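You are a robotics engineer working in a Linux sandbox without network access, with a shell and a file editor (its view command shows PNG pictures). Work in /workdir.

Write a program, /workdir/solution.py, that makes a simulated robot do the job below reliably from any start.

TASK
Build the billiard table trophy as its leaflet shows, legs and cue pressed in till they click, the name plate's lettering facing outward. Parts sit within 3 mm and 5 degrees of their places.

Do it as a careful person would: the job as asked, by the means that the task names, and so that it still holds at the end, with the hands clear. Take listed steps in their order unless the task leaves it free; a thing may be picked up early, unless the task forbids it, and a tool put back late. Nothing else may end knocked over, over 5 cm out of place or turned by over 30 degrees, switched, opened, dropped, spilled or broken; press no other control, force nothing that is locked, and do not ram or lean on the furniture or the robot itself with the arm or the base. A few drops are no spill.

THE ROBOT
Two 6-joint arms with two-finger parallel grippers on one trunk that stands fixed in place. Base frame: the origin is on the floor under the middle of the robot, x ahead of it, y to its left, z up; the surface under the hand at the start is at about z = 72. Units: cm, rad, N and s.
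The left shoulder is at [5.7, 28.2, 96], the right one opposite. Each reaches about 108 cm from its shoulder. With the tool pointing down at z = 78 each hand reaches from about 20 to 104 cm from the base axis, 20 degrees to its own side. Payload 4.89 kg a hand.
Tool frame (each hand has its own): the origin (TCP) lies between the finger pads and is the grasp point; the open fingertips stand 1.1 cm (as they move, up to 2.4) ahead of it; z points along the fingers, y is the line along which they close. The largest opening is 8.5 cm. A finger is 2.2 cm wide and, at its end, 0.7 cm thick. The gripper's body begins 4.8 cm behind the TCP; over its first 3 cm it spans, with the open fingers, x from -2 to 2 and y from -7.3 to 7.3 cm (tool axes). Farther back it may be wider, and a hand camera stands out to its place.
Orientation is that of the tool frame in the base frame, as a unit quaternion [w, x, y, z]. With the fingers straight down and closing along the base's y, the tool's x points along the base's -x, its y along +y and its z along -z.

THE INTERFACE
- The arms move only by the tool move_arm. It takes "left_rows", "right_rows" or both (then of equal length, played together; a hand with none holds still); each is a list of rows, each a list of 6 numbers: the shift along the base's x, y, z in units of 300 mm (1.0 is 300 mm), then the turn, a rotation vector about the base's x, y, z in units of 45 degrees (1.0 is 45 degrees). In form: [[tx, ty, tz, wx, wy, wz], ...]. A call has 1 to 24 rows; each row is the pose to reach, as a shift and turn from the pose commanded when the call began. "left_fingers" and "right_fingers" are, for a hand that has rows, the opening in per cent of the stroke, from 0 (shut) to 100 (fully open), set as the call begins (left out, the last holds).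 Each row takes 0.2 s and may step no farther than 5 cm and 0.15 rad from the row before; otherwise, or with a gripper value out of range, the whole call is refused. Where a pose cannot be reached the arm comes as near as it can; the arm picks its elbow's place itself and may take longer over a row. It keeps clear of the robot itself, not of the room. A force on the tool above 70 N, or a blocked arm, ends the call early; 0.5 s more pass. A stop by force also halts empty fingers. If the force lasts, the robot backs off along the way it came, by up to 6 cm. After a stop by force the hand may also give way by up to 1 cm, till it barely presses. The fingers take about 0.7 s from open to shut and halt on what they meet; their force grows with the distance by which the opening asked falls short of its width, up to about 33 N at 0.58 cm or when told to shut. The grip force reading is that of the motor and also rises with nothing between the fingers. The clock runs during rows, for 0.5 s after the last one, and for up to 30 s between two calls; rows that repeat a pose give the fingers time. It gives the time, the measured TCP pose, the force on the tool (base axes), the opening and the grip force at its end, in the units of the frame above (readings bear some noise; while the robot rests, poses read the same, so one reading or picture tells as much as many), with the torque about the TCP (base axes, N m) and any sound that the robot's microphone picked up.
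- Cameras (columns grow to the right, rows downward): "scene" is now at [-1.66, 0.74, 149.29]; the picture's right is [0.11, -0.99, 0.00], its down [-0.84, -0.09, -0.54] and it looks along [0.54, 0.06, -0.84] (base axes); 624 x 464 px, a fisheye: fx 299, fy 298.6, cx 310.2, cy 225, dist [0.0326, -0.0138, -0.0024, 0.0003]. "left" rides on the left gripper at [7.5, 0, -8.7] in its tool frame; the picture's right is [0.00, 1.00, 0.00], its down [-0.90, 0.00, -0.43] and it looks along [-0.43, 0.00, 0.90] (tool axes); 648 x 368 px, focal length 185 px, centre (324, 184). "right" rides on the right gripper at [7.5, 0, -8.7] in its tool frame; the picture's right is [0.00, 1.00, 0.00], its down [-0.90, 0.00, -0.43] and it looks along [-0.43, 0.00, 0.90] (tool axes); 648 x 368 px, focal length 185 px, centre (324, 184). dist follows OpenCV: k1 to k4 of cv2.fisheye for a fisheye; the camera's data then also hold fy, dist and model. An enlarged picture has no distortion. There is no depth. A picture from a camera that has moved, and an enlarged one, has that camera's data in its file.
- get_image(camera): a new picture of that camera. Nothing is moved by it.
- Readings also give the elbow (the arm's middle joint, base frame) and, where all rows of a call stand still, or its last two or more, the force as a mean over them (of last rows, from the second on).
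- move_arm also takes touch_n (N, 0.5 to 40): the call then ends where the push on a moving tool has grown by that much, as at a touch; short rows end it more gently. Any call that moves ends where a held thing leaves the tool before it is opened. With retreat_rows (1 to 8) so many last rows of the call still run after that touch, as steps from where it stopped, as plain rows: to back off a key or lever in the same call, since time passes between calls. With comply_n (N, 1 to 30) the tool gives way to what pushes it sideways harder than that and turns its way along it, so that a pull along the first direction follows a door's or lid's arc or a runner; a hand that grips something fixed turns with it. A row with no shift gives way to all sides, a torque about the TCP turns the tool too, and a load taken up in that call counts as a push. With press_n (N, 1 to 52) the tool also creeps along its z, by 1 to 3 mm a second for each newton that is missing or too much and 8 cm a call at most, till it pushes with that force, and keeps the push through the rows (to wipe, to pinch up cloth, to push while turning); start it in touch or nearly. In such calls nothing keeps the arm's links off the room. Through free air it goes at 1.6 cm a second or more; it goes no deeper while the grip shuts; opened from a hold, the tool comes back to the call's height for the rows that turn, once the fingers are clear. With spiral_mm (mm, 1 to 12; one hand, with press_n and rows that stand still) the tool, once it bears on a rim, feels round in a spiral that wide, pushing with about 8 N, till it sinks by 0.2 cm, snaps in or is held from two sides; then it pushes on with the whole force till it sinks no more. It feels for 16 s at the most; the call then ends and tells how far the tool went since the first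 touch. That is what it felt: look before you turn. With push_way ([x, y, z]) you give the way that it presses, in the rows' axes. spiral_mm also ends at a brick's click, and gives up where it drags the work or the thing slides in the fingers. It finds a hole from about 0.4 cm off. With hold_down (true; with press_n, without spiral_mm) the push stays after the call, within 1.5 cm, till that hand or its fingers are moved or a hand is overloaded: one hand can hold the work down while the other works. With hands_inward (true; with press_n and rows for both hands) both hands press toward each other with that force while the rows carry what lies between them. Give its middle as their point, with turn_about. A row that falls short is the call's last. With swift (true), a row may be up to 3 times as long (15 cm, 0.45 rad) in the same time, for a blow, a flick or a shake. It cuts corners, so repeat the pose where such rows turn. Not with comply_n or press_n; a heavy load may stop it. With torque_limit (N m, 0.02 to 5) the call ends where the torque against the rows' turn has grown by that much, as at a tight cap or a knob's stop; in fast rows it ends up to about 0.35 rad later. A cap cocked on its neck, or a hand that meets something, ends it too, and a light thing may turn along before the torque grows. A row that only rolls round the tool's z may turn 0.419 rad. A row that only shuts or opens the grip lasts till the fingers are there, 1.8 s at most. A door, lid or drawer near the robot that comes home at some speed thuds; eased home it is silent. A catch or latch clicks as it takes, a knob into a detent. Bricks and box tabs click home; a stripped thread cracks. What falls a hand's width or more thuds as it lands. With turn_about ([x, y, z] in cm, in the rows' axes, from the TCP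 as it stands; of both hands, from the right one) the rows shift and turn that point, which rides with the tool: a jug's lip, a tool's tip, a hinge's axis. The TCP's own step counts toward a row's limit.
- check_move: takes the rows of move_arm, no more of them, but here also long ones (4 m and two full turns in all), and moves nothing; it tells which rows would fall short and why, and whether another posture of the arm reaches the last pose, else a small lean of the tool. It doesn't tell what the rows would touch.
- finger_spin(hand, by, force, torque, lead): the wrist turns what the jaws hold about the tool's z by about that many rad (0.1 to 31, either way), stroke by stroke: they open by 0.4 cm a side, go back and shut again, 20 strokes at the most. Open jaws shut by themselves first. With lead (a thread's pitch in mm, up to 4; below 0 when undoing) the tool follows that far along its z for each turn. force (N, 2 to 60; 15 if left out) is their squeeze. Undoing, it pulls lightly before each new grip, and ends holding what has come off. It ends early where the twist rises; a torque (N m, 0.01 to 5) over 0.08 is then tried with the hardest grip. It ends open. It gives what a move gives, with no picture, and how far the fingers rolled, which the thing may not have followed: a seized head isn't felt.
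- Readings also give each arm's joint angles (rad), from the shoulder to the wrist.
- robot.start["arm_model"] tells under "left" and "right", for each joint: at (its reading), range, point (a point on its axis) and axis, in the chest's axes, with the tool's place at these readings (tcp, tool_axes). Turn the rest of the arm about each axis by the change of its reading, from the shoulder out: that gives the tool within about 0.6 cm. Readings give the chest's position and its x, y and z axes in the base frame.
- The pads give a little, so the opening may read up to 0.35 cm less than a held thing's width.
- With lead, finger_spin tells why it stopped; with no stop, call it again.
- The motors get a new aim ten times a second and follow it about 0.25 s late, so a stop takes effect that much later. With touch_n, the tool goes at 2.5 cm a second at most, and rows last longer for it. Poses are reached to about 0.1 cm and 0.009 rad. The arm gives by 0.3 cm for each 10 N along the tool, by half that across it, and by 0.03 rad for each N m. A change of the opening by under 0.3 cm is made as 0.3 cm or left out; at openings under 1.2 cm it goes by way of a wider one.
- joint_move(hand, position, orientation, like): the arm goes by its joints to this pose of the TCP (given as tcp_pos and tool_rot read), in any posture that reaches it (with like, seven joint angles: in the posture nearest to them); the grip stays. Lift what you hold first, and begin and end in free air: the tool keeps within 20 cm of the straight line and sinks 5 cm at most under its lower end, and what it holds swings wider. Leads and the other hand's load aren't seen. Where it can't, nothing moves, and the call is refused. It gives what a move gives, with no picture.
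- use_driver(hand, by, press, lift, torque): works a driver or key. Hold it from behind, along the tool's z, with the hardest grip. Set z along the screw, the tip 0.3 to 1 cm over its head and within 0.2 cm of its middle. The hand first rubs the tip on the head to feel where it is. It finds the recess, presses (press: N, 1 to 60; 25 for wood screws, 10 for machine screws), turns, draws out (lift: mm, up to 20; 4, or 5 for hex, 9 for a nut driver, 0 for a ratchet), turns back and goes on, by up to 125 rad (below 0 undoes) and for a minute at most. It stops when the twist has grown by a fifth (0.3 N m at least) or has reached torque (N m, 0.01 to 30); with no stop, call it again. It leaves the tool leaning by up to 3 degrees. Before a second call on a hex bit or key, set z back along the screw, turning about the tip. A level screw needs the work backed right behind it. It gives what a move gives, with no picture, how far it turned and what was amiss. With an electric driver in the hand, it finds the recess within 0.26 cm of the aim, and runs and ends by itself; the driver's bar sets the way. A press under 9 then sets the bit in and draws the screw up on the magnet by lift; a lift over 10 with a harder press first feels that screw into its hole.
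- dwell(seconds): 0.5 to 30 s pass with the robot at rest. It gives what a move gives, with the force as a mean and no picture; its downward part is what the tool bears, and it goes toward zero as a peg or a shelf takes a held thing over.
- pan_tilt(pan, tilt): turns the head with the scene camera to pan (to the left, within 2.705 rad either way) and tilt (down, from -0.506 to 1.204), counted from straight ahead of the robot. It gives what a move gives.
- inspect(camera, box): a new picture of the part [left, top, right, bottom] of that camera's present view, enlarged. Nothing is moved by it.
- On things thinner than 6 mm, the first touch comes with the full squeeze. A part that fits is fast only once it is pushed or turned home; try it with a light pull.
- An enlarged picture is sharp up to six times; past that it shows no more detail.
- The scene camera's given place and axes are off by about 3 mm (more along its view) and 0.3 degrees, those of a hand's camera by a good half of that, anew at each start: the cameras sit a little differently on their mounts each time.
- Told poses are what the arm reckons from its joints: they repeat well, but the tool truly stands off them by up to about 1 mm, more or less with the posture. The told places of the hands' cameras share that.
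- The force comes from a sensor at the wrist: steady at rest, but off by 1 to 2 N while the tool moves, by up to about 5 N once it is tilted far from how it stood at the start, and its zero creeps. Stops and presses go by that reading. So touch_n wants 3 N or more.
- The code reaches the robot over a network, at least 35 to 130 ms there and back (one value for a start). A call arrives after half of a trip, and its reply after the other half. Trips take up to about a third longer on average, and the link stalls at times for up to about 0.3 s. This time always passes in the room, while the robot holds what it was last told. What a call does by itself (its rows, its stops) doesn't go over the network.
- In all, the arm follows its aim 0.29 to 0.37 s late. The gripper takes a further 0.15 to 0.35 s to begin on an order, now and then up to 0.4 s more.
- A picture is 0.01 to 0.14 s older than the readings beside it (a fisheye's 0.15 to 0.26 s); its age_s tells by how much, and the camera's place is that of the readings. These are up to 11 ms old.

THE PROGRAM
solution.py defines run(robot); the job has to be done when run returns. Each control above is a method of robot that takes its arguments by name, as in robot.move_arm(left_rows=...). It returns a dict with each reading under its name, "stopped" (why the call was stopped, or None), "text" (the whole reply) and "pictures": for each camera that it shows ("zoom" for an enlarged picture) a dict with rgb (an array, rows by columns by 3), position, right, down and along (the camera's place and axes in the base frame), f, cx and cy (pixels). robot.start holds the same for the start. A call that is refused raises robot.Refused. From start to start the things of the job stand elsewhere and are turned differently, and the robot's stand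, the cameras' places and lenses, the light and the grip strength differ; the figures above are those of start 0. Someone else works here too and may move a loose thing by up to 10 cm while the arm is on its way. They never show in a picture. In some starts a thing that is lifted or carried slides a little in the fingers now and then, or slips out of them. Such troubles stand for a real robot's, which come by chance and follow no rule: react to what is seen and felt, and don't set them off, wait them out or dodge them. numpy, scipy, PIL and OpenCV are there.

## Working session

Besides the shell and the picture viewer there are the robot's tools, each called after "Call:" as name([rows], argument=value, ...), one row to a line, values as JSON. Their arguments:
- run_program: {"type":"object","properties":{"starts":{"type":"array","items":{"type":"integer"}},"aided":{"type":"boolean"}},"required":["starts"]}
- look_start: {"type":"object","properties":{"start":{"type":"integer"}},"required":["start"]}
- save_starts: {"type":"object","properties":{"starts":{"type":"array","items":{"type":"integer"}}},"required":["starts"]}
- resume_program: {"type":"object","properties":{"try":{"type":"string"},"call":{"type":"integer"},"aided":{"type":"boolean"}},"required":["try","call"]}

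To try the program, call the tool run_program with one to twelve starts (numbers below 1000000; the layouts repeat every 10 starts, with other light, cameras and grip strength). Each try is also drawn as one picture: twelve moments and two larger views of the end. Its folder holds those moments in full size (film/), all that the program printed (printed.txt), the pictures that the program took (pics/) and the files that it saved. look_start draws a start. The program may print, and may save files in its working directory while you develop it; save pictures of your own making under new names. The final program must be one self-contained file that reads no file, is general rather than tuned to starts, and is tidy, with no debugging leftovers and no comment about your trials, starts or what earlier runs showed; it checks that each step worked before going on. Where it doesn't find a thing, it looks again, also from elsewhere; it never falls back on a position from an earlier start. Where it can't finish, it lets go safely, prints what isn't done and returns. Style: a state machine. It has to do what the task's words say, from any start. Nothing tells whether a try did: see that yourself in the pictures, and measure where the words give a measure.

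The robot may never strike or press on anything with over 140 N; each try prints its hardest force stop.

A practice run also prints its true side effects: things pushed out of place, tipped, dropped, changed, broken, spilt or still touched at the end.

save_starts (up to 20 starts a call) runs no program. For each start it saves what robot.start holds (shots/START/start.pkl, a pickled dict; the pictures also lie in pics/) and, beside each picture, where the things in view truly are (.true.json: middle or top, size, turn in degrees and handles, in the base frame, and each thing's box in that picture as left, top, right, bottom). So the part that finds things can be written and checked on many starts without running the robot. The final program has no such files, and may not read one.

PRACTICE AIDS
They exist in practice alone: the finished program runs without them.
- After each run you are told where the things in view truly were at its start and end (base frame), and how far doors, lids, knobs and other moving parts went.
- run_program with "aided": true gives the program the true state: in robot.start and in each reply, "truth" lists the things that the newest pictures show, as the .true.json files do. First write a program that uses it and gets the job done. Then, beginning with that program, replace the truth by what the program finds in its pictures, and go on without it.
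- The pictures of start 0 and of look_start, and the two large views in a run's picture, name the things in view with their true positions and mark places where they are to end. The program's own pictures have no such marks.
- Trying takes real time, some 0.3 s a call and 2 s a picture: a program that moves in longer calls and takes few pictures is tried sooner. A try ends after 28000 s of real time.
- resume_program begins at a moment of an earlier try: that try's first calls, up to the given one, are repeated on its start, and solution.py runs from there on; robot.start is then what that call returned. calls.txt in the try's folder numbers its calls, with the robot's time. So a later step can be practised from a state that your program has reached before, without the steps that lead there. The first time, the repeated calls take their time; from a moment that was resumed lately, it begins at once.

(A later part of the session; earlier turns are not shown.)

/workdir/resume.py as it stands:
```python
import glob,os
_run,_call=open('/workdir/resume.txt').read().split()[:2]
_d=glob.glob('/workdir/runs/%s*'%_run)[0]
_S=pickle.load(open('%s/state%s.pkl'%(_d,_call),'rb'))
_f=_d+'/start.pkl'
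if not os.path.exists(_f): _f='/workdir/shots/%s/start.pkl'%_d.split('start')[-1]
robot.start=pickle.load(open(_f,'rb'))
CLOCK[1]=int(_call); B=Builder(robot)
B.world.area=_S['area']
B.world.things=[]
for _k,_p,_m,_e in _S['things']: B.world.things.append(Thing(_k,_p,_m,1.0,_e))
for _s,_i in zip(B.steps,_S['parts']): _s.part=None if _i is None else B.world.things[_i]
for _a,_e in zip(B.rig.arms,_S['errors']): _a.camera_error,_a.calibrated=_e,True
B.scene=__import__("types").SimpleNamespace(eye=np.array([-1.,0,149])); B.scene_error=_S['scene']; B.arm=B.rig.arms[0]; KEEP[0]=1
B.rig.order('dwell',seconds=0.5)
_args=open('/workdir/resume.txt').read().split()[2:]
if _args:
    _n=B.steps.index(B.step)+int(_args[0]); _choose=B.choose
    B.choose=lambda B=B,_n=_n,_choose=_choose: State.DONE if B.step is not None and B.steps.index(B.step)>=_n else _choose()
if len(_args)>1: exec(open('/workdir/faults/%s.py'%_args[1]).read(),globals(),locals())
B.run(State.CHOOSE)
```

```bash
cd /workdir && cat src/i_build*
```

```text
# ---------------------------------------------------------------------------- the job

class State(Enum):
    SURVEY = auto()         # find the things with the head's camera
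    CALIBRATE = auto()      # measure how the hands' cameras sit
    CHOOSE = auto()         # plan the next part's grip, or clear the way for it
    SEARCH = auto()         # look for a missing part with a hand's camera
    STUDY = auto()          # look from two sides at a part that may have fallen
    APPROACH = auto()       # measure the part from close by
    NUDGE = auto()          # push a hemmed-in part to where it can be gripped
    GRASP = auto()
    TURN_OVER = auto()      # pass a toppled part to the other hand, a quarter turn further
    CARRY = auto()
    ALIGN = auto()          # measure the held part against the work
    INSERT = auto()
    RELEASE = auto()
    PRESS = auto()
    CHECK = auto()          # measure the part in its place
    SET_ASIDE = auto()      # lay the held part on a spare place
    RECOVER = auto()        # after a slip or a knock
    REVIEW = auto()         # look over the whole trophy
    DONE = auto()


HEAD_AIM = (0.08, 0.82)
SURVEY_TILES = [(90, 60, 470, 440)] + [(u, v, u + 124, v + 124) for v in (240, 128) for u in (126, 354, 240)]
MOST_FAILURES, MOST_STATES = 18, 200        # for one part
GRIP_STORIES = [
    # how far a held part may have moved along and about the tool's axes, and how much that is favoured
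    ([0.05, 0.1, 0.05, 0.015, 0.008, 0.015], 1.15),
    ([0.5, 0.1, 0.5, 0.015, 0.01, 0.015], 1.07),
    ([0.7, 0.1, 0.7, 0.03, 0.15, 0.03], 1.0),
]
TRIES = [(0, 0), (0, 0), (1, 0), (-1, 0), (2, 0), (-2, 0), (0, 1), (0, -1), (3, 0), (-3, 0)]


class Builder:
    """The state machine: each state is a method that does its work and names the next state."""

    def __init__(self, robot):
        self.rig, self.world, self.steps = Rig(robot), World(), leaflet_steps()
        self.scene_error = np.eye(4)
        self.scene = self.arm = self.part = self.pick = self.place = None
        self.spots = []                     # where to look for a missing part
        self.vantages = []                  # from where it has been looked for
        self.aside = False                  # the part is taken only to get it out of the way
        self.tries = 0

    def run(self, state=State.SURVEY):
        while state is not State.DONE and (self.step or self.steps[-1]).states < MOST_STATES:
            (self.step or self.steps[-1]).states += 1
            note('==', state.name, self.step.name if self.step and state is State.CHOOSE else '')  # DBG
            if state is State.CHOOSE and self.plinth.exact: pickle.dump(dict(area=self.world.area, things=[(t.kind, t.pose, t.merit, t.exact) for t in self.world.things], parts=[self.world.things.index(s.part) if s.part else None for s in self.steps], errors=[a.camera_error for a in self.rig.arms], scene=self.scene_error, bench=self.rig.bench, views=[a.first_view.bench for a in self.rig.arms]), open('state%d.pkl' % CLOCK[1], 'wb'))  # DBG
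            try:
                state = getattr(self, state.name.lower())()
            except (Interrupted, self.rig.robot.Refused) as trouble:
                state = self.failed(trouble, State.RECOVER)
        self.finish()

    # ---- what is known

    @property
    def step(self):
        return next((step for step in self.steps if step.part is None), None)

    @property
    def plinth(self):
        return self.world.named('plinth')[0]

    @property
    def work(self):
        return self.world.named('plinth') + [step.part for step in self.steps if step.part]

    @property
    def goal(self):
        return self.plinth.pose @ self.step.seat

    @property
    def fallen(self):
        """The kinds that may have been dropped or knocked over."""
        return {self.part.kind, (self.step or self.part).kind} if self.part else ()

    def loose(self, *kinds):
        kinds = kinds or {step.kind for step in self.steps}
        return [thing for thing in self.world.named(*kinds) if thing not in self.work]

    def failed(self, why, state):
        """Counts a failure, and names the state that deals with it, or the way out after too many."""
        step = self.step or self.steps[-1]
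        print(f'{step.name}: {why}')
        note('!!', why)  # DBG
        step.failures += 1
        if step.failures <= MOST_FAILURES:
            return state
        loaded = self.arm is not None and self.arm.loaded and self.arm.holding
        return State.SET_ASIDE if loaded and step.failures <= MOST_FAILURES + 2 else State.DONE

    def missed(self, thing, why):
        """Strikes out a thing that is not where it should be, and has it searched for round there."""
        self.world.things.remove(thing)
        self.spots = [thing.middle]
        return self.failed(why, State.SEARCH)

    # ---- measuring

    def move_work(self, T):
        if self.place:
            self.place.goal = T @ inv(self.plinth.pose) @ self.place.goal
        self.plinth.pose = T
        for step in self.steps:
            if step.part:
                step.part.pose = T @ step.seat

    def measure_work(self, views):
        shape = assembly(*[step for step in self.steps if step.part])
        guess = flat(*self.plinth.pose[:2, 3], BENCH_Z, yaw_of(self.plinth.pose))
        for slack in (0.3, 1.5):
            sigma = [slack, slack, 0.08, 0.003, 0.003, slack / 20]
            fit = fit_shape(shape, guess, views, sigma, solids_of(self.world.but(*self.work)))
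            note('  work q', fit.quality, 'moved', (inv(self.plinth.pose) @ fit.pose))  # DBG
            if fit.quality > 0.6:
                self.move_work(fit.pose)
                return True
        return False

    def find_work(self):
        """Looks for the plinth all over the bench, in case that it has been moved with all that stands on it."""
        found = search('plinth', self.scene, self.world.area, self.world.but(*self.work), 20, False)
        found = [fit for fit in found if fit.merit > 0.2 and gap_between(fit.pose, self.plinth.pose)[1] < np.pi / 2]
        note('  plinth', [(ps(f.pose), round(f.merit, 2)) for f in found])  # DBG
        if found:
            self.move_work(max(found, key=lambda fit: fit.merit).pose)
        self.plinth.doubted = False

    def measure_loose(self, thing, views, tilted=True):
        """Measures a thing from close by: as lying where it was found or, if that fits badly, as raised or tilted."""
        others, swing = self.world.but(thing), 1.2 / thing.shape.size
        fits = [judged(thing.kind, thing.pose, views, [slack, slack, 0.06, 0.004, 0.004, slack * swing], others) for slack in (0.15, 0.5)]
        found = max(fits, key=lambda fit: fit.merit)
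        if thing.kind in BALLS:
            found.pose = ball_at_rest(found, views[0].eye, self.world.obstacles(thing))
        elif tilted:
            free = judged(thing.kind, found.pose, views, [0.4, 0.4, 0.35, 0.06, 0.06, 0.5 * swing], others)
            note('  near', thing.kind, found.pose, 'merit', found.merit, 'moved', found.middle - thing.middle, 'free', free.merit, free.middle - found.middle)  # DBG
            propped = solids_of(others).clearance(Shape.rows(free.points, [0])) < 0.4
            found = free if free.merit > (1.1 if propped else 1.4) * found.merit else found
        if thing.kind in BALLS: note('  near', thing.kind, found.pose, 'merit', found.merit, 'moved', found.middle - thing.middle)  # DBG
        if found.merit > 0.35:
            thing.pose, thing.exact = found.pose, True
        return found.merit > 0.35

    def still_there(self, arm):
        """Whether the part between the open fingers lies as it did when the grip was planned."""
        part = self.part
        view = arm.look(part.points, 1.5)
        found = judged(part.kind, part.pose, [view], [0.2, 0.2, 0.1, 0.02, 0.02, 0.02], self.world.but(part))
        note('  there', found.merit, found.seen, found.middle - part.middle)  # DBG
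        return found.seen < 0.25 or (found.merit > 0.3 and np.linalg.norm(found.middle - part.middle) < 0.5)

    def measure_held(self, swung=True):
        """Brings the held part's pose in the hand up to date; gives the view if it showed the part.

        With swung, a part that fits badly is also sought as turned far round between the pads.
        """
        arm, part, others = self.arm, self.part, self.world.but(self.part)
        part.pose = arm.pose @ self.pick.held
        frame = arm.pose @ pose((0, 0, tip_ahead(arm.width) - 0.6))
        view = arm.look(part.points, 1.5)
        fits = [judged(part.kind, part.pose, [view], sigma, others, frame) for sigma, _ in GRIP_STORIES]
        found = fits[np.argmax([fit.merit * favour for fit, (_, favour) in zip(fits, GRIP_STORIES)])]
        note('  held', fits.index(found), np.array([f.merit for f in fits]), inv(frame) @ found.pose @ inv(part.pose) @ frame)  # DBG
        if found.merit < 0.55 and swung:
            wide = arm.look(part.points, 4.5)
            swings = [0] if part.kind in BALLS else deg(np.arange(-56, 57, 14))
            guesses = [frame @ pose(turn=(0, swing, 0)) @ inv(frame) @ part.pose for swing in swings]
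            fits = [judged(part.kind, guess, [wide], [0.8, 0.15, 0.8, 0.07, 0.1, 0.07], others, frame) for guess in guesses]
            best = max(fits, key=lambda fit: fit.merit * (not overlaps(fit, others)) * (1 - 0.2 * gap_between(fit.pose, part.pose)[1]))
            note('  wide', np.array([f.merit for f in fits]), inv(frame) @ best.pose @ inv(part.pose) @ frame)  # DBG
            if best.merit > 1.2 * found.merit and change_between(best.pose, found.pose) > 0.5:
                view = arm.look(best.points, 1.5)
                found = judged(part.kind, best.pose, [view], [0.3, 0.1, 0.3, 0.03, 0.05, 0.03], others, frame)
                note('  held again', found.merit, inv(frame) @ found.pose @ inv(part.pose) @ frame)  # DBG
        if found.merit < 0.35:
            arm.grip()
            return None
        part.pose, self.pick.held = found.pose, inv(arm.pose) @ found.pose
        return view

    def gauge(self, swung=True):
        """Measures the held part and, from the same place, the work."""
        view = self.measure_held(swung)
        if view is not None:
            wide = self.arm.look(np.vstack([self.part.points, self.plinth.points]), 0.5)
            self.plinth.doubted = not self.measure_work([wide, view])
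        return view is not None and not self.plinth.doubted

    # ---- ways through the air

    def travel(self, arm, goal, width=None):
        """Takes the hand to the goal, the other one having made room."""
        if not arm.other.loaded and gap_between(arm.other.pose, arm.other.parked)[0] > 2:
            self.follow(arm.other, arm.other.parked)
        self.follow(arm, goal, width)

    def follow(self, arm, goal, width=None):
        points = carry(self.pick.held, self.part.shape.points[::3]) if arm.loaded else np.zeros((0, 3))
        widths = [arm.width] if width is None else frange(arm.width, width, 3.0)
        hand = [hand_points(opening) for opening in set(np.round(widths, 1))]
        load = np.vstack(hand + [np.column_stack([points, 0.12 * np.linalg.norm(points, axis=1)])])
        obstacles = self.world.obstacles(self.part if arm.loaded else None) + arm.other.bulk
        corners, lack = route(arm, arm.pose, goal, load, obstacles)
        if lack > 0.5: note('  route', len(corners), 'top', max(c[2, 3] for c in corners), 'lack', lack, goal)  # DBG
        poses = arm.through(corners, 3.5 if not arm.loaded else 1.5 if self.part.kind in BALLS else 2.5)
        for tight, rows in groupby(poses, lambda T: room_for(arm, T, load, obstacles)[0] < 0.6):
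            arm.go(list(rows), width, **({'touch_n': 8.0} if tight else {}))

    def lookout(self, arm, tool, width):
        """The tool's pose, raised till the hand is well clear."""
        obstacles = self.world.obstacles()
        for height in range(25):
            T = within_reach(arm, raised(tool, height))
            if obstacles.clearance(hand_balls(arm, T, width)) > 1.2:
                break
        return T

    def overlook(self, arm, spot, height, spin=0, tilt=0):
        """A pose of the open hand in which its camera looks down on the spot."""
        yaw = deg(spin) - arm.posture(oriented(spot, 0)).spin
        return self.lookout(arm, oriented(spot, yaw) @ pose(turn=(0, deg(tilt), 0)) @ pose((-2, 0, -height)), STROKE)

    def view_from_above(self, arm, *where):
        self.travel(arm, self.overlook(arm, *where), STROKE)

    def outlooks(self, spot):
        """The arms and poses for a look at the spot, each with a small cost."""
        for arm, spin, tilt in product(self.rig.arms, (0, -70, 70, -140, 140), (0, 25)):
            tool = self.overlook(arm, spot, 14, spin, tilt)
            far = 0.01 * np.linalg.norm(carry(tool, CAMERA) - spot) + 0.003 * abs(spot[1] - arm.shoulder[1])
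            yield arm, tool, far + 0.0004 * abs(spin) + 0.002 * tilt + (not arm.posture(tool).reached)

    def vantage(self, spot, area):
        """The arm and pose that show the most of the area, above all of what no camera has had in sight."""
        points, obstacles = bench_grid(area, 2.0).reshape(-1, 3) + Z, self.world.obstacles().near(spot, 40)
        weight = (obstacles.distances(points).min(0) > 0.5) * (1 + 4.0 * obstacles.hide(points, self.scene.eye))
        weight *= np.exp(-np.linalg.norm(points - spot, axis=1) / 10)
        for arm, tool in self.vantages:
            weight[arm.in_sight(tool, points, obstacles)] *= 0.3
        weight /= weight.sum() + 1e-9
        options = [(weight @ arm.in_sight(tool, points, obstacles) - cost, arm, tool) for arm, tool, cost in self.outlooks(spot)]
        return max(options, key=lambda option: option[0])[1:]

    def two_sides(self, thing):
        """An arm, and two of its poses that show the thing well from different sides."""
        points, obstacles = thing.points[::4], self.world.obstacles(thing).near(thing.middle, 40)
        looks = [(arm, tool, arm.in_sight(tool, points, obstacles).mean() - cost, unit(carry(tool, CAMERA) - thing.middle))
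                 for arm, tool, cost in self.outlooks(thing.middle)]
        options = [(worth + more + min(np.linalg.norm(sight - second_sight), 0.6), arm, (tool, second))
                   for (arm, tool, worth, sight), (other, second, more, second_sight) in combinations(looks, 2) if other is arm]
        return max(options, key=lambda option: option[0])[1:]

    def take(self, pick):
        """Goes in to the part and closes the fingers on it; where that fails, backs off again and tells why."""
        arm = pick.arm
        self.travel(arm, pick.backed(4.5), pick.opening)
        if not arm.feel(pick.backed(1.5), step=0.4):
            arm.settle(pick.backed(1.5))
            arm.feel(pick.tool)
        there = gap_between(arm.pose, pick.tool)[0] < 0.3
        moved = there and not self.still_there(arm)
        if there and not moved:
< truncated lines 271-414 >
....part, self.place = self.pick.arm, self.pick.thing, None
        note('  pick', self.arm.name, self.part.kind, self.pick.tool, 'cost', self.pick.cost)  # DBG
        return self.failed(f'the {self.part.kind} has to be moved first', State.APPROACH) if self.aside else State.APPROACH

    def search(self):
        step, spot = self.step, self.spots.pop(0) * [1, 1, 0] + BENCH_Z * Z
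        area = spot[:2] + [[-13], [13]]
        self.arm, tool = self.vantage(spot, area)
        self.vantages.append((self.arm, tool))
        note('  vantage', spot, self.arm.name, tool)  # DBG
        self.travel(self.arm, tool, STROKE)
        view = self.arm.look(bench_grid(area, 13).reshape(-1, 3), tiles=3)
        KEEP[0] = 0  # DBG
        seated = judged(step.kind, self.goal, [view], [0.3, 0.3, 0.5, 0.05, 0.05, 0.03], self.world.things)
        if seated.merit > 0.45 and not overlaps(seated, self.world.but(*self.work)):
            KEEP[0] = 1  # DBG
            self.world.things.append(seated)
            self.part, self.tries = seated, 0
            return State.CHECK
        wanted = {step.kind for step in self.steps if step.part is None}
        alike = next(group for group in STOCK if step.kind in group)
        self.world.forget_moved(view, self.loose(*wanted, *alike))
        self.world.discover(view, area, wanted, self.fallen)
        KEEP[0] = 1  # DBG
        return State.CHOOSE

    def study(self):
        part, views = self.part, []
        self.arm, tools = self.two_sides(part)
        for tool in tools:
            self.travel(self.arm, tool, STROKE)
            views.append(self.arm.look(part.points, 4))
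        found = studied(part, views, self.world.but(part))
        note('  study', part.kind, found.pose, found.merit, 'moved', found.middle - part.middle, gap_between(found.pose, part.pose)[1])  # DBG
        if found.merit < LEAST_MERIT[part.kind] - 0.05 or overlaps(found, self.world.but(part, *self.world.named('holder'))):
            self.world.things.remove(part)
            self.world.refuted.append(part)
            self.spots.insert(0, part.middle)
            return State.SEARCH
        part.pose, part.exact, part.doubted = found.pose, True, False
        return State.CHOOSE

    def approach(self):
        pick, arm, part = self.pick, self.arm, self.part
        if pick.stroke is None:
            self.travel(arm, self.lookout(arm, pick.backed(6), pick.opening), pick.opening)
        if pick.stroke is not None or arm.in_sight(arm.pose, part.points[::8], self.world.obstacles(part)).mean() < 0.4:
            self.view_from_above(arm, part.middle, 10)
        views = [arm.look(part.points, 1.5), arm.look(part.points, 8)]
        if not self.measure_loose(part, views[:1]):
            self.world.refuted.append(part)
            return self.missed(part, 'not where it was')
        if part.kind == 'plate':
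            part.pose = read_plate(views[0], part.pose)
        for other in self.world.but(part, *self.work):
            if other.solids.distances(part.points).min() < (3 if other.exact else 6) and other.shape.size < 16:
                self.measure_loose(other, views, tilted=False)
        self.aside = self.aside or part.toppled
        self.pick = self.cheapest([part], None if self.aside else [self.goal], [arm])
        if self.pick is None and pick.stroke is not None:
            self.pick = self.nudging(part, [arm])
        if self.pick is None:
            return self.failed('no free grip from here', State.CHOOSE)
        note('  pick', self.pick.tool, 'cost', self.pick.cost, 'open', self.pick.opening, self.pick.stroke)  # DBG
        return State.GRASP if self.pick.stroke is None else State.NUDGE

    def nudge(self):
        pick, arm, part = self.pick, self.arm, self.part
        self.travel(arm, pick.backed(5), 0)
        arm.settle(pick.backed(5))
        if not arm.feel(pick.tool):
            arm.feel(shifted(pick.tool, pick.stroke), 10, 0.3)
            note('  nudge force', arm.reading('ft_force'))  # DBG
        gone = (arm.pose[:3, 3] - pick.tool[:3, 3]) * [1, 1, 0]
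        note('  nudged', gone, arm.pose[2, 3] - pick.tool[2, 3], arm.reading('ft_force'))  # DBG
        clear = shifted(arm.pose, -0.4 * gone / max(np.linalg.norm(gone), 0.4))
        arm.move(clear, raised(clear, 5), step=0.6)
        self.world.things.remove(part)
        self.spots = [part.middle + gone]
        return State.SEARCH

    def grasp(self):
        trouble = self.take(self.pick)
        if trouble:
            return self.failed(trouble, State.STUDY)
        self.spots, self.vantages, self.tries, self.step.home = [], [], 0, False
        self.arm.move(raised(self.arm.pose, 2.7), step=0.5)
        return State.TURN_OVER if self.part.toppled else State.SET_ASIDE if self.aside else State.CARRY

    def turn_over(self):
        giver, part, given = self.arm, self.part, self.pick
        self.measure_held()
        wanted = part.kind == self.step.kind
        goals = [self.goal] * wanted + self.spare_places(part) * (part.kind != 'plate' or not wanted)
        plan = best_handover(giver, part, given.held, goals, self.world.obstacles(part))
        if plan is None:
            return self.failed('cannot be passed on as it is held', State.SET_ASIDE)
        held_out, pick = plan
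        note('  handover', held_out, pick.tool, pick.cost)  # DBG
        self.travel(giver, held_out)
        self.measure_held()
        pick.tool, given.tool = part.pose @ inv(pick.held), giver.pose
        if part.kind == 'plate':
            self.travel(pick.arm, pick.backed(4.5), pick.opening)
            read = read_plate(pick.arm.look(part.points, 1.5), part.pose)
            if read[:3, 2] @ part.pose[:3, 2] < 0:
                given.held = inv(giver.pose) @ read
                return self.failed('its lettering is the other way up', State.TURN_OVER)
        trouble = self.take(pick)
        if trouble:
            return self.failed(trouble, State.SET_ASIDE)
        giver.loaded = False
        giver.grip(released(giver.width))
        giver.move(given.backed(5), step=0.6)
        self.follow(giver, giver.parked)
        self.aside = not wanted or abs(pick.held[1, 2]) > 0.7
        return State.SET_ASIDE if self.aside else State.CARRY

    def carry(self):
        pick, arm, part = self.pick, self.arm, self.part
        for _ in range(4):
            part.pose = arm.pose @ pick.held
            if hidden_share(part.points[::8], carry(arm.pose, CAMERA), self.world.obstacles(part)) > 0.4:
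                arm.move(within_reach(arm, raised(arm.pose, 2)), step=0.7)
        if self.measure_held() is None:
            return self.failed('not to be made out in the hand', State.SET_ASIDE)
        self.place = best_place(arm, part.kind, pick.held, arm.width, [self.goal], self.world.obstacles(part))
        if self.place is None:
            return self.failed('cannot be put in as it is held', State.SET_ASIDE)
        note('  place', self.place.tool(pick.held), 'drop', self.place.drop, 'cost', self.place.cost)  # DBG
        self.travel(arm, self.place.tool(pick.held, self.step.entry + 2.5))
        return State.ALIGN

    def align(self):
        arm, height = self.arm, self.step.entry + 0.5
        for _ in range(3):
            before = self.aim(height)
            if not self.gauge():
                return self.failed('not to be made out over the work', State.SET_ASIDE)
            if change_between(self.place.held, self.pick.held) > 1.2:
                return self.failed('it has slid in the fingers', State.CARRY)
            target = self.aim(height)
            arm.move(raised(target, max(0, arm.pose[2, 3] - target[2, 3])), step=0.5)
            if not arm.feel(target, step=0.4):
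                arm.settle(target)
            note('  aligned', self.step.misfit(arm.pose @ self.pick.held, self.place.goal).ravel())  # DBG
            if change_between(before, target) < 0.4:
                break
        return State.INSERT

    def insert(self):
        arm, step = self.arm, self.step
        wanted = 0.45 if step.kind in TURNED else 0.15
        for force in (4.0, 9.0):
            arm.feel(self.aim(self.place.drop or -0.25), force)
            note('  insert', force, 'left', self.height_left(), step.misfit(arm.pose @ self.pick.held, self.place.goal).ravel(), arm.reading('ft_force'))  # DBG
            if self.height_left() < wanted:
                break
        self.gauge(swung=False)
        note('  gauged', step.misfit(arm.pose @ self.pick.held, self.place.goal).ravel())  # DBG
        if self.height_left() < wanted + 0.1:
            if step.kind == 'cue':
                step.home = arm.push(52)
            return State.RELEASE
        arm.move(raised(arm.pose, max(0.8, step.entry + 0.8 - self.height_left())), step=0.3)
        self.tries += 1
        return State.ALIGN if self.tries < len(TRIES) else self.failed('does not go in', State.SET_ASIDE)

    def release(self):
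        self.part.pose, self.tries = self.place.goal, 0
        self.let_go()
        return State.CHECK

    def press(self):
        arm, step, part = self.arm, self.step, self.part
        if part.kind == 'leg':
            width, point = 1.2, LEG_SHOULDER * Z
        elif part.kind == 'cue':
            width, point = 2.0, (part.shape.high[2] - 4.8 - tip_ahead(2.0)) * Z
        else:
            mark = step.marks[step.misfit(part.pose, self.goal)[:, 2].argmax()]
            width, point = 0.0, (0.7 * mark[0], 0.7 * mark[1], BEAM_TOP if part.kind == 'beam' else part.shape.high[2])
        spot, obstacles = carry(part.pose, point) + tip_ahead(width) * Z, self.world.obstacles(part)
        tools = [oriented(spot, yaw) for yaw in np.arange(12) * deg(30)]
        tool = max(tools, key=lambda T: obstacles.clearance(hand_balls(arm, T, width)) - 0.2 * abs(arm.posture(T).spin))
        above = raised(tool, part.points[:, 2].max() + tip_ahead(width) + 1.5 - tool[2, 3])
        self.travel(arm, above, width)
        arm.settle(above)
        arm.feel(raised(tool, -0.5))
        if abs(arm.pose[2, 3] - tool[2, 3]) < 0.6:
            snapped = arm.push(52 if part.kind in TURNED else 14)
            felt = arm.pose[2, 3] - tip_ahead(width) - carry(self.goal, point)[2]
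            step.home = snapped if part.kind in TURNED else felt < 0.2
            note('  pressed', snapped, 'felt', felt)  # DBG
        arm.move(above, step=1.0)
        self.tries += 1
        return State.CHECK

    def check(self):
        step, part, arm = self.step, self.part, self.arm
        arm.move(self.lookout(arm, raised(arm.pose, 1.5), STROKE), width=STROKE)
        for slack in (1, 2.5):
            views = [arm.look(part.points, 1.5), arm.look(np.vstack([part.points, self.plinth.points]), 0.5)]
            self.plinth.doubted = not self.measure_work(views) and self.plinth.doubted
            sigma = slack * np.array([0.2, 0.2, 0.04 if part.kind in BALLS else 0.25, 0.03, 0.03, 0.02])
            found = judged(part.kind, self.goal, views[:1], sigma, self.world.but(part))
            note('  placed', inv(self.goal) @ found.pose, 'merit', found.merit, step.misfit(found.pose, self.goal).ravel())  # DBG
            if found.merit > 0.35 or slack > 1:
                break
            self.view_from_above(arm, found.middle, 7, 0, -20)
        if found.merit < 0.3:
            return self.missed(part, 'not in its place')
        part.pose, part.exact = read_plate(views[0], found.pose) if part.kind == 'plate' else found.pose, True
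        misfit = step.misfit(part.pose, self.goal)
        beside, high = np.linalg.norm(misfit[:, :2], axis=1).max(), misfit[:, 2].max()
        if step.home if part.kind in TURNED else beside < 0.3 and high < (0.35 if step.home else 0.2):
            part.pose, step.part = self.goal, part
            return State.CHOOSE
        if beside < 0.4 and high < step.entry and self.tries < 3 and part.kind not in BALLS:
            return State.PRESS
        return self.failed('sits badly', State.CHOOSE)

    def set_aside(self):
        arm, part, held = self.arm, self.part, self.pick.held
        goals = self.spare_places(part)
        place = best_place(arm, part.kind, held, arm.width, goals, self.world.obstacles(part))
        if place:
            tool = place.tool(held)
        else:
            tool = oriented(goals[0][:3, 3], yaw_and_tilt(arm.pose)[0])
            tool = raised(tool, BENCH_Z - Thing(part.kind, tool @ held).points[:, 2].min())
        self.travel(arm, raised(tool, 3))
        arm.feel(raised(tool, -1.0), step=0.3)
        part.pose = arm.pose @ held
        self.let_go()
        self.world.things.remove(part)
        self.spots = [part.middle]
        return State.SEARCH

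    def recover(self):
        arm = self.rig.mover
        self.rig.order('dwell', seconds=1.0)
        dropped, arm.loaded = arm.loaded and not arm.holding, arm.loaded and arm.holding
        arm.feel(within_reach(arm, raised(arm.pose, 2.5)), 15, 0.5)
        if dropped:
            self.part.pose = arm.pose @ self.pick.held
            state = self.missed(self.part, 'slipped out of the fingers')
            self.spots += [arm.last_hold[:3, 3]] * int(gap_between(arm.last_hold, arm.pose)[0] > 12)
            return state
        if self.arm is not None and self.arm.loaded:
            return State.SET_ASIDE if self.aside else State.CARRY
        return State.SURVEY

    def review(self):
        self.view_from_above(self.arm, self.plinth.middle + 8 * Z, 10, 0, -15)
        view = self.arm.look(np.vstack([thing.points for thing in self.work]), tiles=2)
        self.measure_work([view])
        for step in self.steps:
            part = step.part
            found = judged(part.kind, part.pose, [view], [0.1, 0.1, 0.1, 0.01, 0.01, 0.01], self.world.but(part))
            note('  review', step.name, found.merit, found.seen, step.misfit(found.pose, part.pose).ravel())  # DBG
            if found.seen > 0.5 and found.merit < 0.15:
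                step.part = None
                return self.missed(part, 'no longer in its place')
        return State.DONE

    def finish(self):
        """Sets down what is still held, takes the hands clear and tells what is left undone."""
        for arm in self.rig.arms:
            try:
                if arm.loaded:
                    arm.loaded = False
                    arm.feel(raised(arm.pose, BENCH_Z - arm.pose[2, 3]), step=0.4)
                    self.let_go()
                self.follow(arm, arm.parked)
            except (Interrupted, self.rig.robot.Refused) as trouble:
                print(f'The {arm.name} hand is not parked: {trouble}')
        missing = [step.name for step in self.steps if step.part is None]
        print('Not done: ' + ', '.join(missing) if missing else 'The trophy is built.')


def run(robot):
    if 'arm_model' not in robot.start or robot.start['time_s'] > 1: return exec(open('/workdir/resume.py').read(), globals(), locals())  # DBG
    pickle.dump(dict(robot.start), open('start.pkl', 'wb'))  # DBG
    Builder(robot).run()
```

```bash
cd /workdir && sed -n 268,418p src/i_build.py
```

```text
        there = gap_between(arm.pose, pick.tool)[0] < 0.3
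        moved = there and not self.still_there(arm)
        if there and not moved:
            arm.grip(0)
            note('  down', inv(pick.tool) @ arm.pose, 'width', arm.width, pick.width, arm.reading('grasp_force'), arm.reading('ft_force'))  # DBG
            if arm.holding and abs(arm.width - pick.width) < 0.3:
                pick.held = shifted(pick.held, -(inv(pick.tool) @ arm.pose)[:3, 3] * [1, 0, 1])
                self.arm, self.pick, arm.loaded, arm.misses = arm, pick, True, []
                return None
            arm.grip(pick.opening)
        note('  short', inv(pick.tool) @ arm.pose)  # DBG
        arm.move(pick.backed(2), pick.backed(4.5), step=1.0)
        arm.misses.append(pick.tool)
        return 'it has been moved' if moved else 'no grip'

    def let_go(self):
        """Opens the fingers just enough, and draws them up clear of the part."""
        arm, part = self.arm, self.part
        arm.loaded = part.exact = False
        arm.grip(released(arm.width))
        arm.move(raised(arm.pose, max(4.5, part.points[:, 2].max() - arm.pose[2, 3] + 3.5)), step=0.6)

    # ---- planning

    def cheapest(self, parts, goals, arms=None, *left_out):
        """The best pick of any of the parts, for the goals or, with none given, for a spare place."""
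        best = None
        for part in parts:
            if not covered(part, self.world.but(part, *self.work, *left_out)):
                best = best_pick(arms or self.rig.arms, part, goals or self.spare_places(part),
                                 self.world.obstacles(part, *left_out), best.cost if best else np.inf) or best
        return best

    def clearing(self, parts):
        """A pick that frees one of the parts or its place: of a loose thing in the way, or of the part itself."""
        for count, part in product((1, 2, 4), parts):
            points = np.vstack([part.points, Thing(part.kind, self.goal).points])
            others = [other for other in self.loose() if other is not part and other.kind not in ('cue', 'plate')]
            others = sorted(others, key=lambda other: other.solids.distances(points).min())[:4]
            for group in [[other] for other in others] if count == 1 else [others[:count]]:
                pick = self.cheapest([part], None if part.toppled else [self.goal], None, *group) and self.cheapest(group, None)
                if pick:
                    return pick
        return self.cheapest(parts, None) or next(filter(None, map(self.nudging, parts)), None)

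    def nudging(self, part, arms=None):
        return None if part.kind in BALLS else best_nudge(arms or self.rig.arms, part, self.world.obstacles(part), self.world.area)

    def spare_places(self, thing):
        """Poses in which the thing can wait: a ball in a hole of the holder, all else on a free part of the bench."""
        others = solids_of(self.world.but(thing, *self.world.named('holder')))
        seats = [holder.pose @ seat for holder in self.world.named('holder') for seat in IN_HOLDER[BALLS[0]]]
        seats = [seat for seat in seats if thing.kind in BALLS and others.distances(seat[None, :3, 3]).min() > 2.5]
        places = bench_grid([self.world.area[0] + 12, (80, 45)], 4.0).reshape(-1, 3)
        room = solids_of(self.world.but(thing)).distances(places + Z).min(0)
        fitness = np.minimum(room, thing.shape.size + 7) - 0.04 * np.linalg.norm(places - thing.middle, axis=1)
        turns = ROLLS if thing.kind in ONE_WAY_UP else LIES.get(thing.kind, [UPRIGHT])
        rests = [resting(thing.kind, turn) for turn in turns]
        return seats or [flat(*places[fitness.argmax()], yaw) @ rest for rest in rests for yaw in np.arange(8) * deg(45)]

    def aim(self, height):
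        """The tool's pose that has the part so far above its place, or beside it after a failed try."""
        tool = self.place.tool(self.pick.held, height)
        across = unit(tool[:3, 1] * [1, 1, 0])
        return shifted(tool, self.step.play * np.dot(TRIES[self.tries], [np.cross(Z, across), across]))

    def height_left(self):
        """How far the held part is above where it is let go."""
        return self.step.misfit(self.arm.pose @ self.pick.held, self.place.goal)[:, 2].max() - self.place.drop

    # ---- the states

    def survey(self):
        for arm in self.rig.arms:
            if self.world.things:
                self.follow(arm, arm.parked)
            else:
                arm.move(raised(arm.pose, arm.parked[2, 3] - arm.pose[2, 3]), arm.parked)
        self.rig.order('pan_tilt', pan=HEAD_AIM[0], tilt=HEAD_AIM[1])
        self.rig.order('dwell', seconds=0.5)
        tiles = [self.rig.enlarged('scene', box) for box in SURVEY_TILES]
        self.scene = View(merged(tiles, 1400), self.rig.bench, self.scene_error)
        if not self.world.things:
            self.world.area = bench_area(self.scene)
        if any(thing.doubted for thing in self.world.named('plinth')):
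            self.find_work()
        self.world.forget_moved(self.scene, self.world.but(*self.work))
        known = list(self.world.things)  # DBG
        doubtful = self.world.discover(self.scene, self.world.area, fallen=self.fallen)
        note('  ', ' '.join('%s(%.0f %.0f %.0f)%.0f' % (t.kind[:2] + t.kind[-1], *t.middle, 100 * t.merit) for t in self.world.but(*known)))  # DBG
        KEEP[0] = 1  # DBG
        self.spots = [thing.middle for thing in doubtful if self.step and thing.kind == self.step.kind][:4]
        self.spots += self.world.sweep(self.scene.eye)
        if not self.world.named('plinth'):
            return self.failed('the plinth is not to be seen', State.SURVEY)
        return State.CHOOSE if all(arm.calibrated for arm in self.rig.arms) else State.CALIBRATE

    def calibrate(self):
        before = self.plinth.middle
        for arm in self.rig.arms:
            views, fits = [], []
            for height, spin, tilt in ((13, -110, 0), (11, 0, 0), (9, 0, -25), (13, 110, 0)):
                self.view_from_above(arm, self.plinth.middle, height, spin, tilt)
                view = arm.look(self.plinth.points)
                fit = fit_shape(SHAPES['plinth'], self.plinth.pose, [view], [0.6, 0.6, 0.3, 0.006, 0.006, 0.02],
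                                solids_of(self.world.but(self.plinth)))
                if fit.quality > 0.4:
                    views.append(view)
                    fits.append(fit)
            if len(fits) < 3 or max(gap_between(fit.pose, fits[-1].pose)[0] for fit in fits) > 1.2:
                self.world.things.remove(self.plinth)
                return self.failed('the plinth has moved', State.SURVEY)
            arm.camera_error, self.plinth.pose = camera_error(views, fits)
            arm.calibrated = self.plinth.exact = True
            note('  camera', arm.name, arm.camera_error, self.plinth.pose, np.array([f.quality for f in fits]))  # DBG
        shift = pose((self.plinth.middle - before) * [1, 1, 0])
        self.scene_error = inv(self.scene.told) @ shift @ self.scene.camera
        for thing in self.world.but(self.plinth):
            thing.pose = shift @ thing.pose
        return State.CHOOSE

    def choose(self):
        if self.step is None:
            return State.REVIEW
        if self.step.failures > MOST_FAILURES:
            return State.DONE
        if self.plinth.doubted:
            return State.SURVEY
        for thing in self.loose():
            if thing.doubted:
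                self.part = thing
                return State.STUDY
        parts = self.loose(self.step.kind)
        parts = [part for part in parts if support_level(part, [self.plinth]) > BENCH_Z] or parts
        if not parts:
            return State.SEARCH if self.spots else self.failed('not found', State.SURVEY)
        toppled = [part for part in parts if part.toppled]
        pick = self.cheapest([part for part in parts if part not in toppled], [self.goal])
        self.pick, self.aside = pick or self.cheapest(toppled, None) or self.clearing(parts), pick is None
        if self.pick is None and not all(part.hemmed for part in parts):
            for part in parts:
                part.hemmed = True
            return State.CHOOSE
        if self.pick is None:
            self.spots, self.world.things = [part.middle for part in parts], self.world.but(*parts)
            return self.failed('no free grip', State.SEARCH)
        self.arm, self.part, self.place = self.pick.arm, self.pick.thing, None
        note('  pick', self.arm.name, self.part.kind, self.pick.tool, 'cost', self.pick.cost)  # DBG
        return self.failed(f'the {self.part.kind} has to be moved first', State.APPROACH) if self.aside else State.APPROACH

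    def search(self):
```

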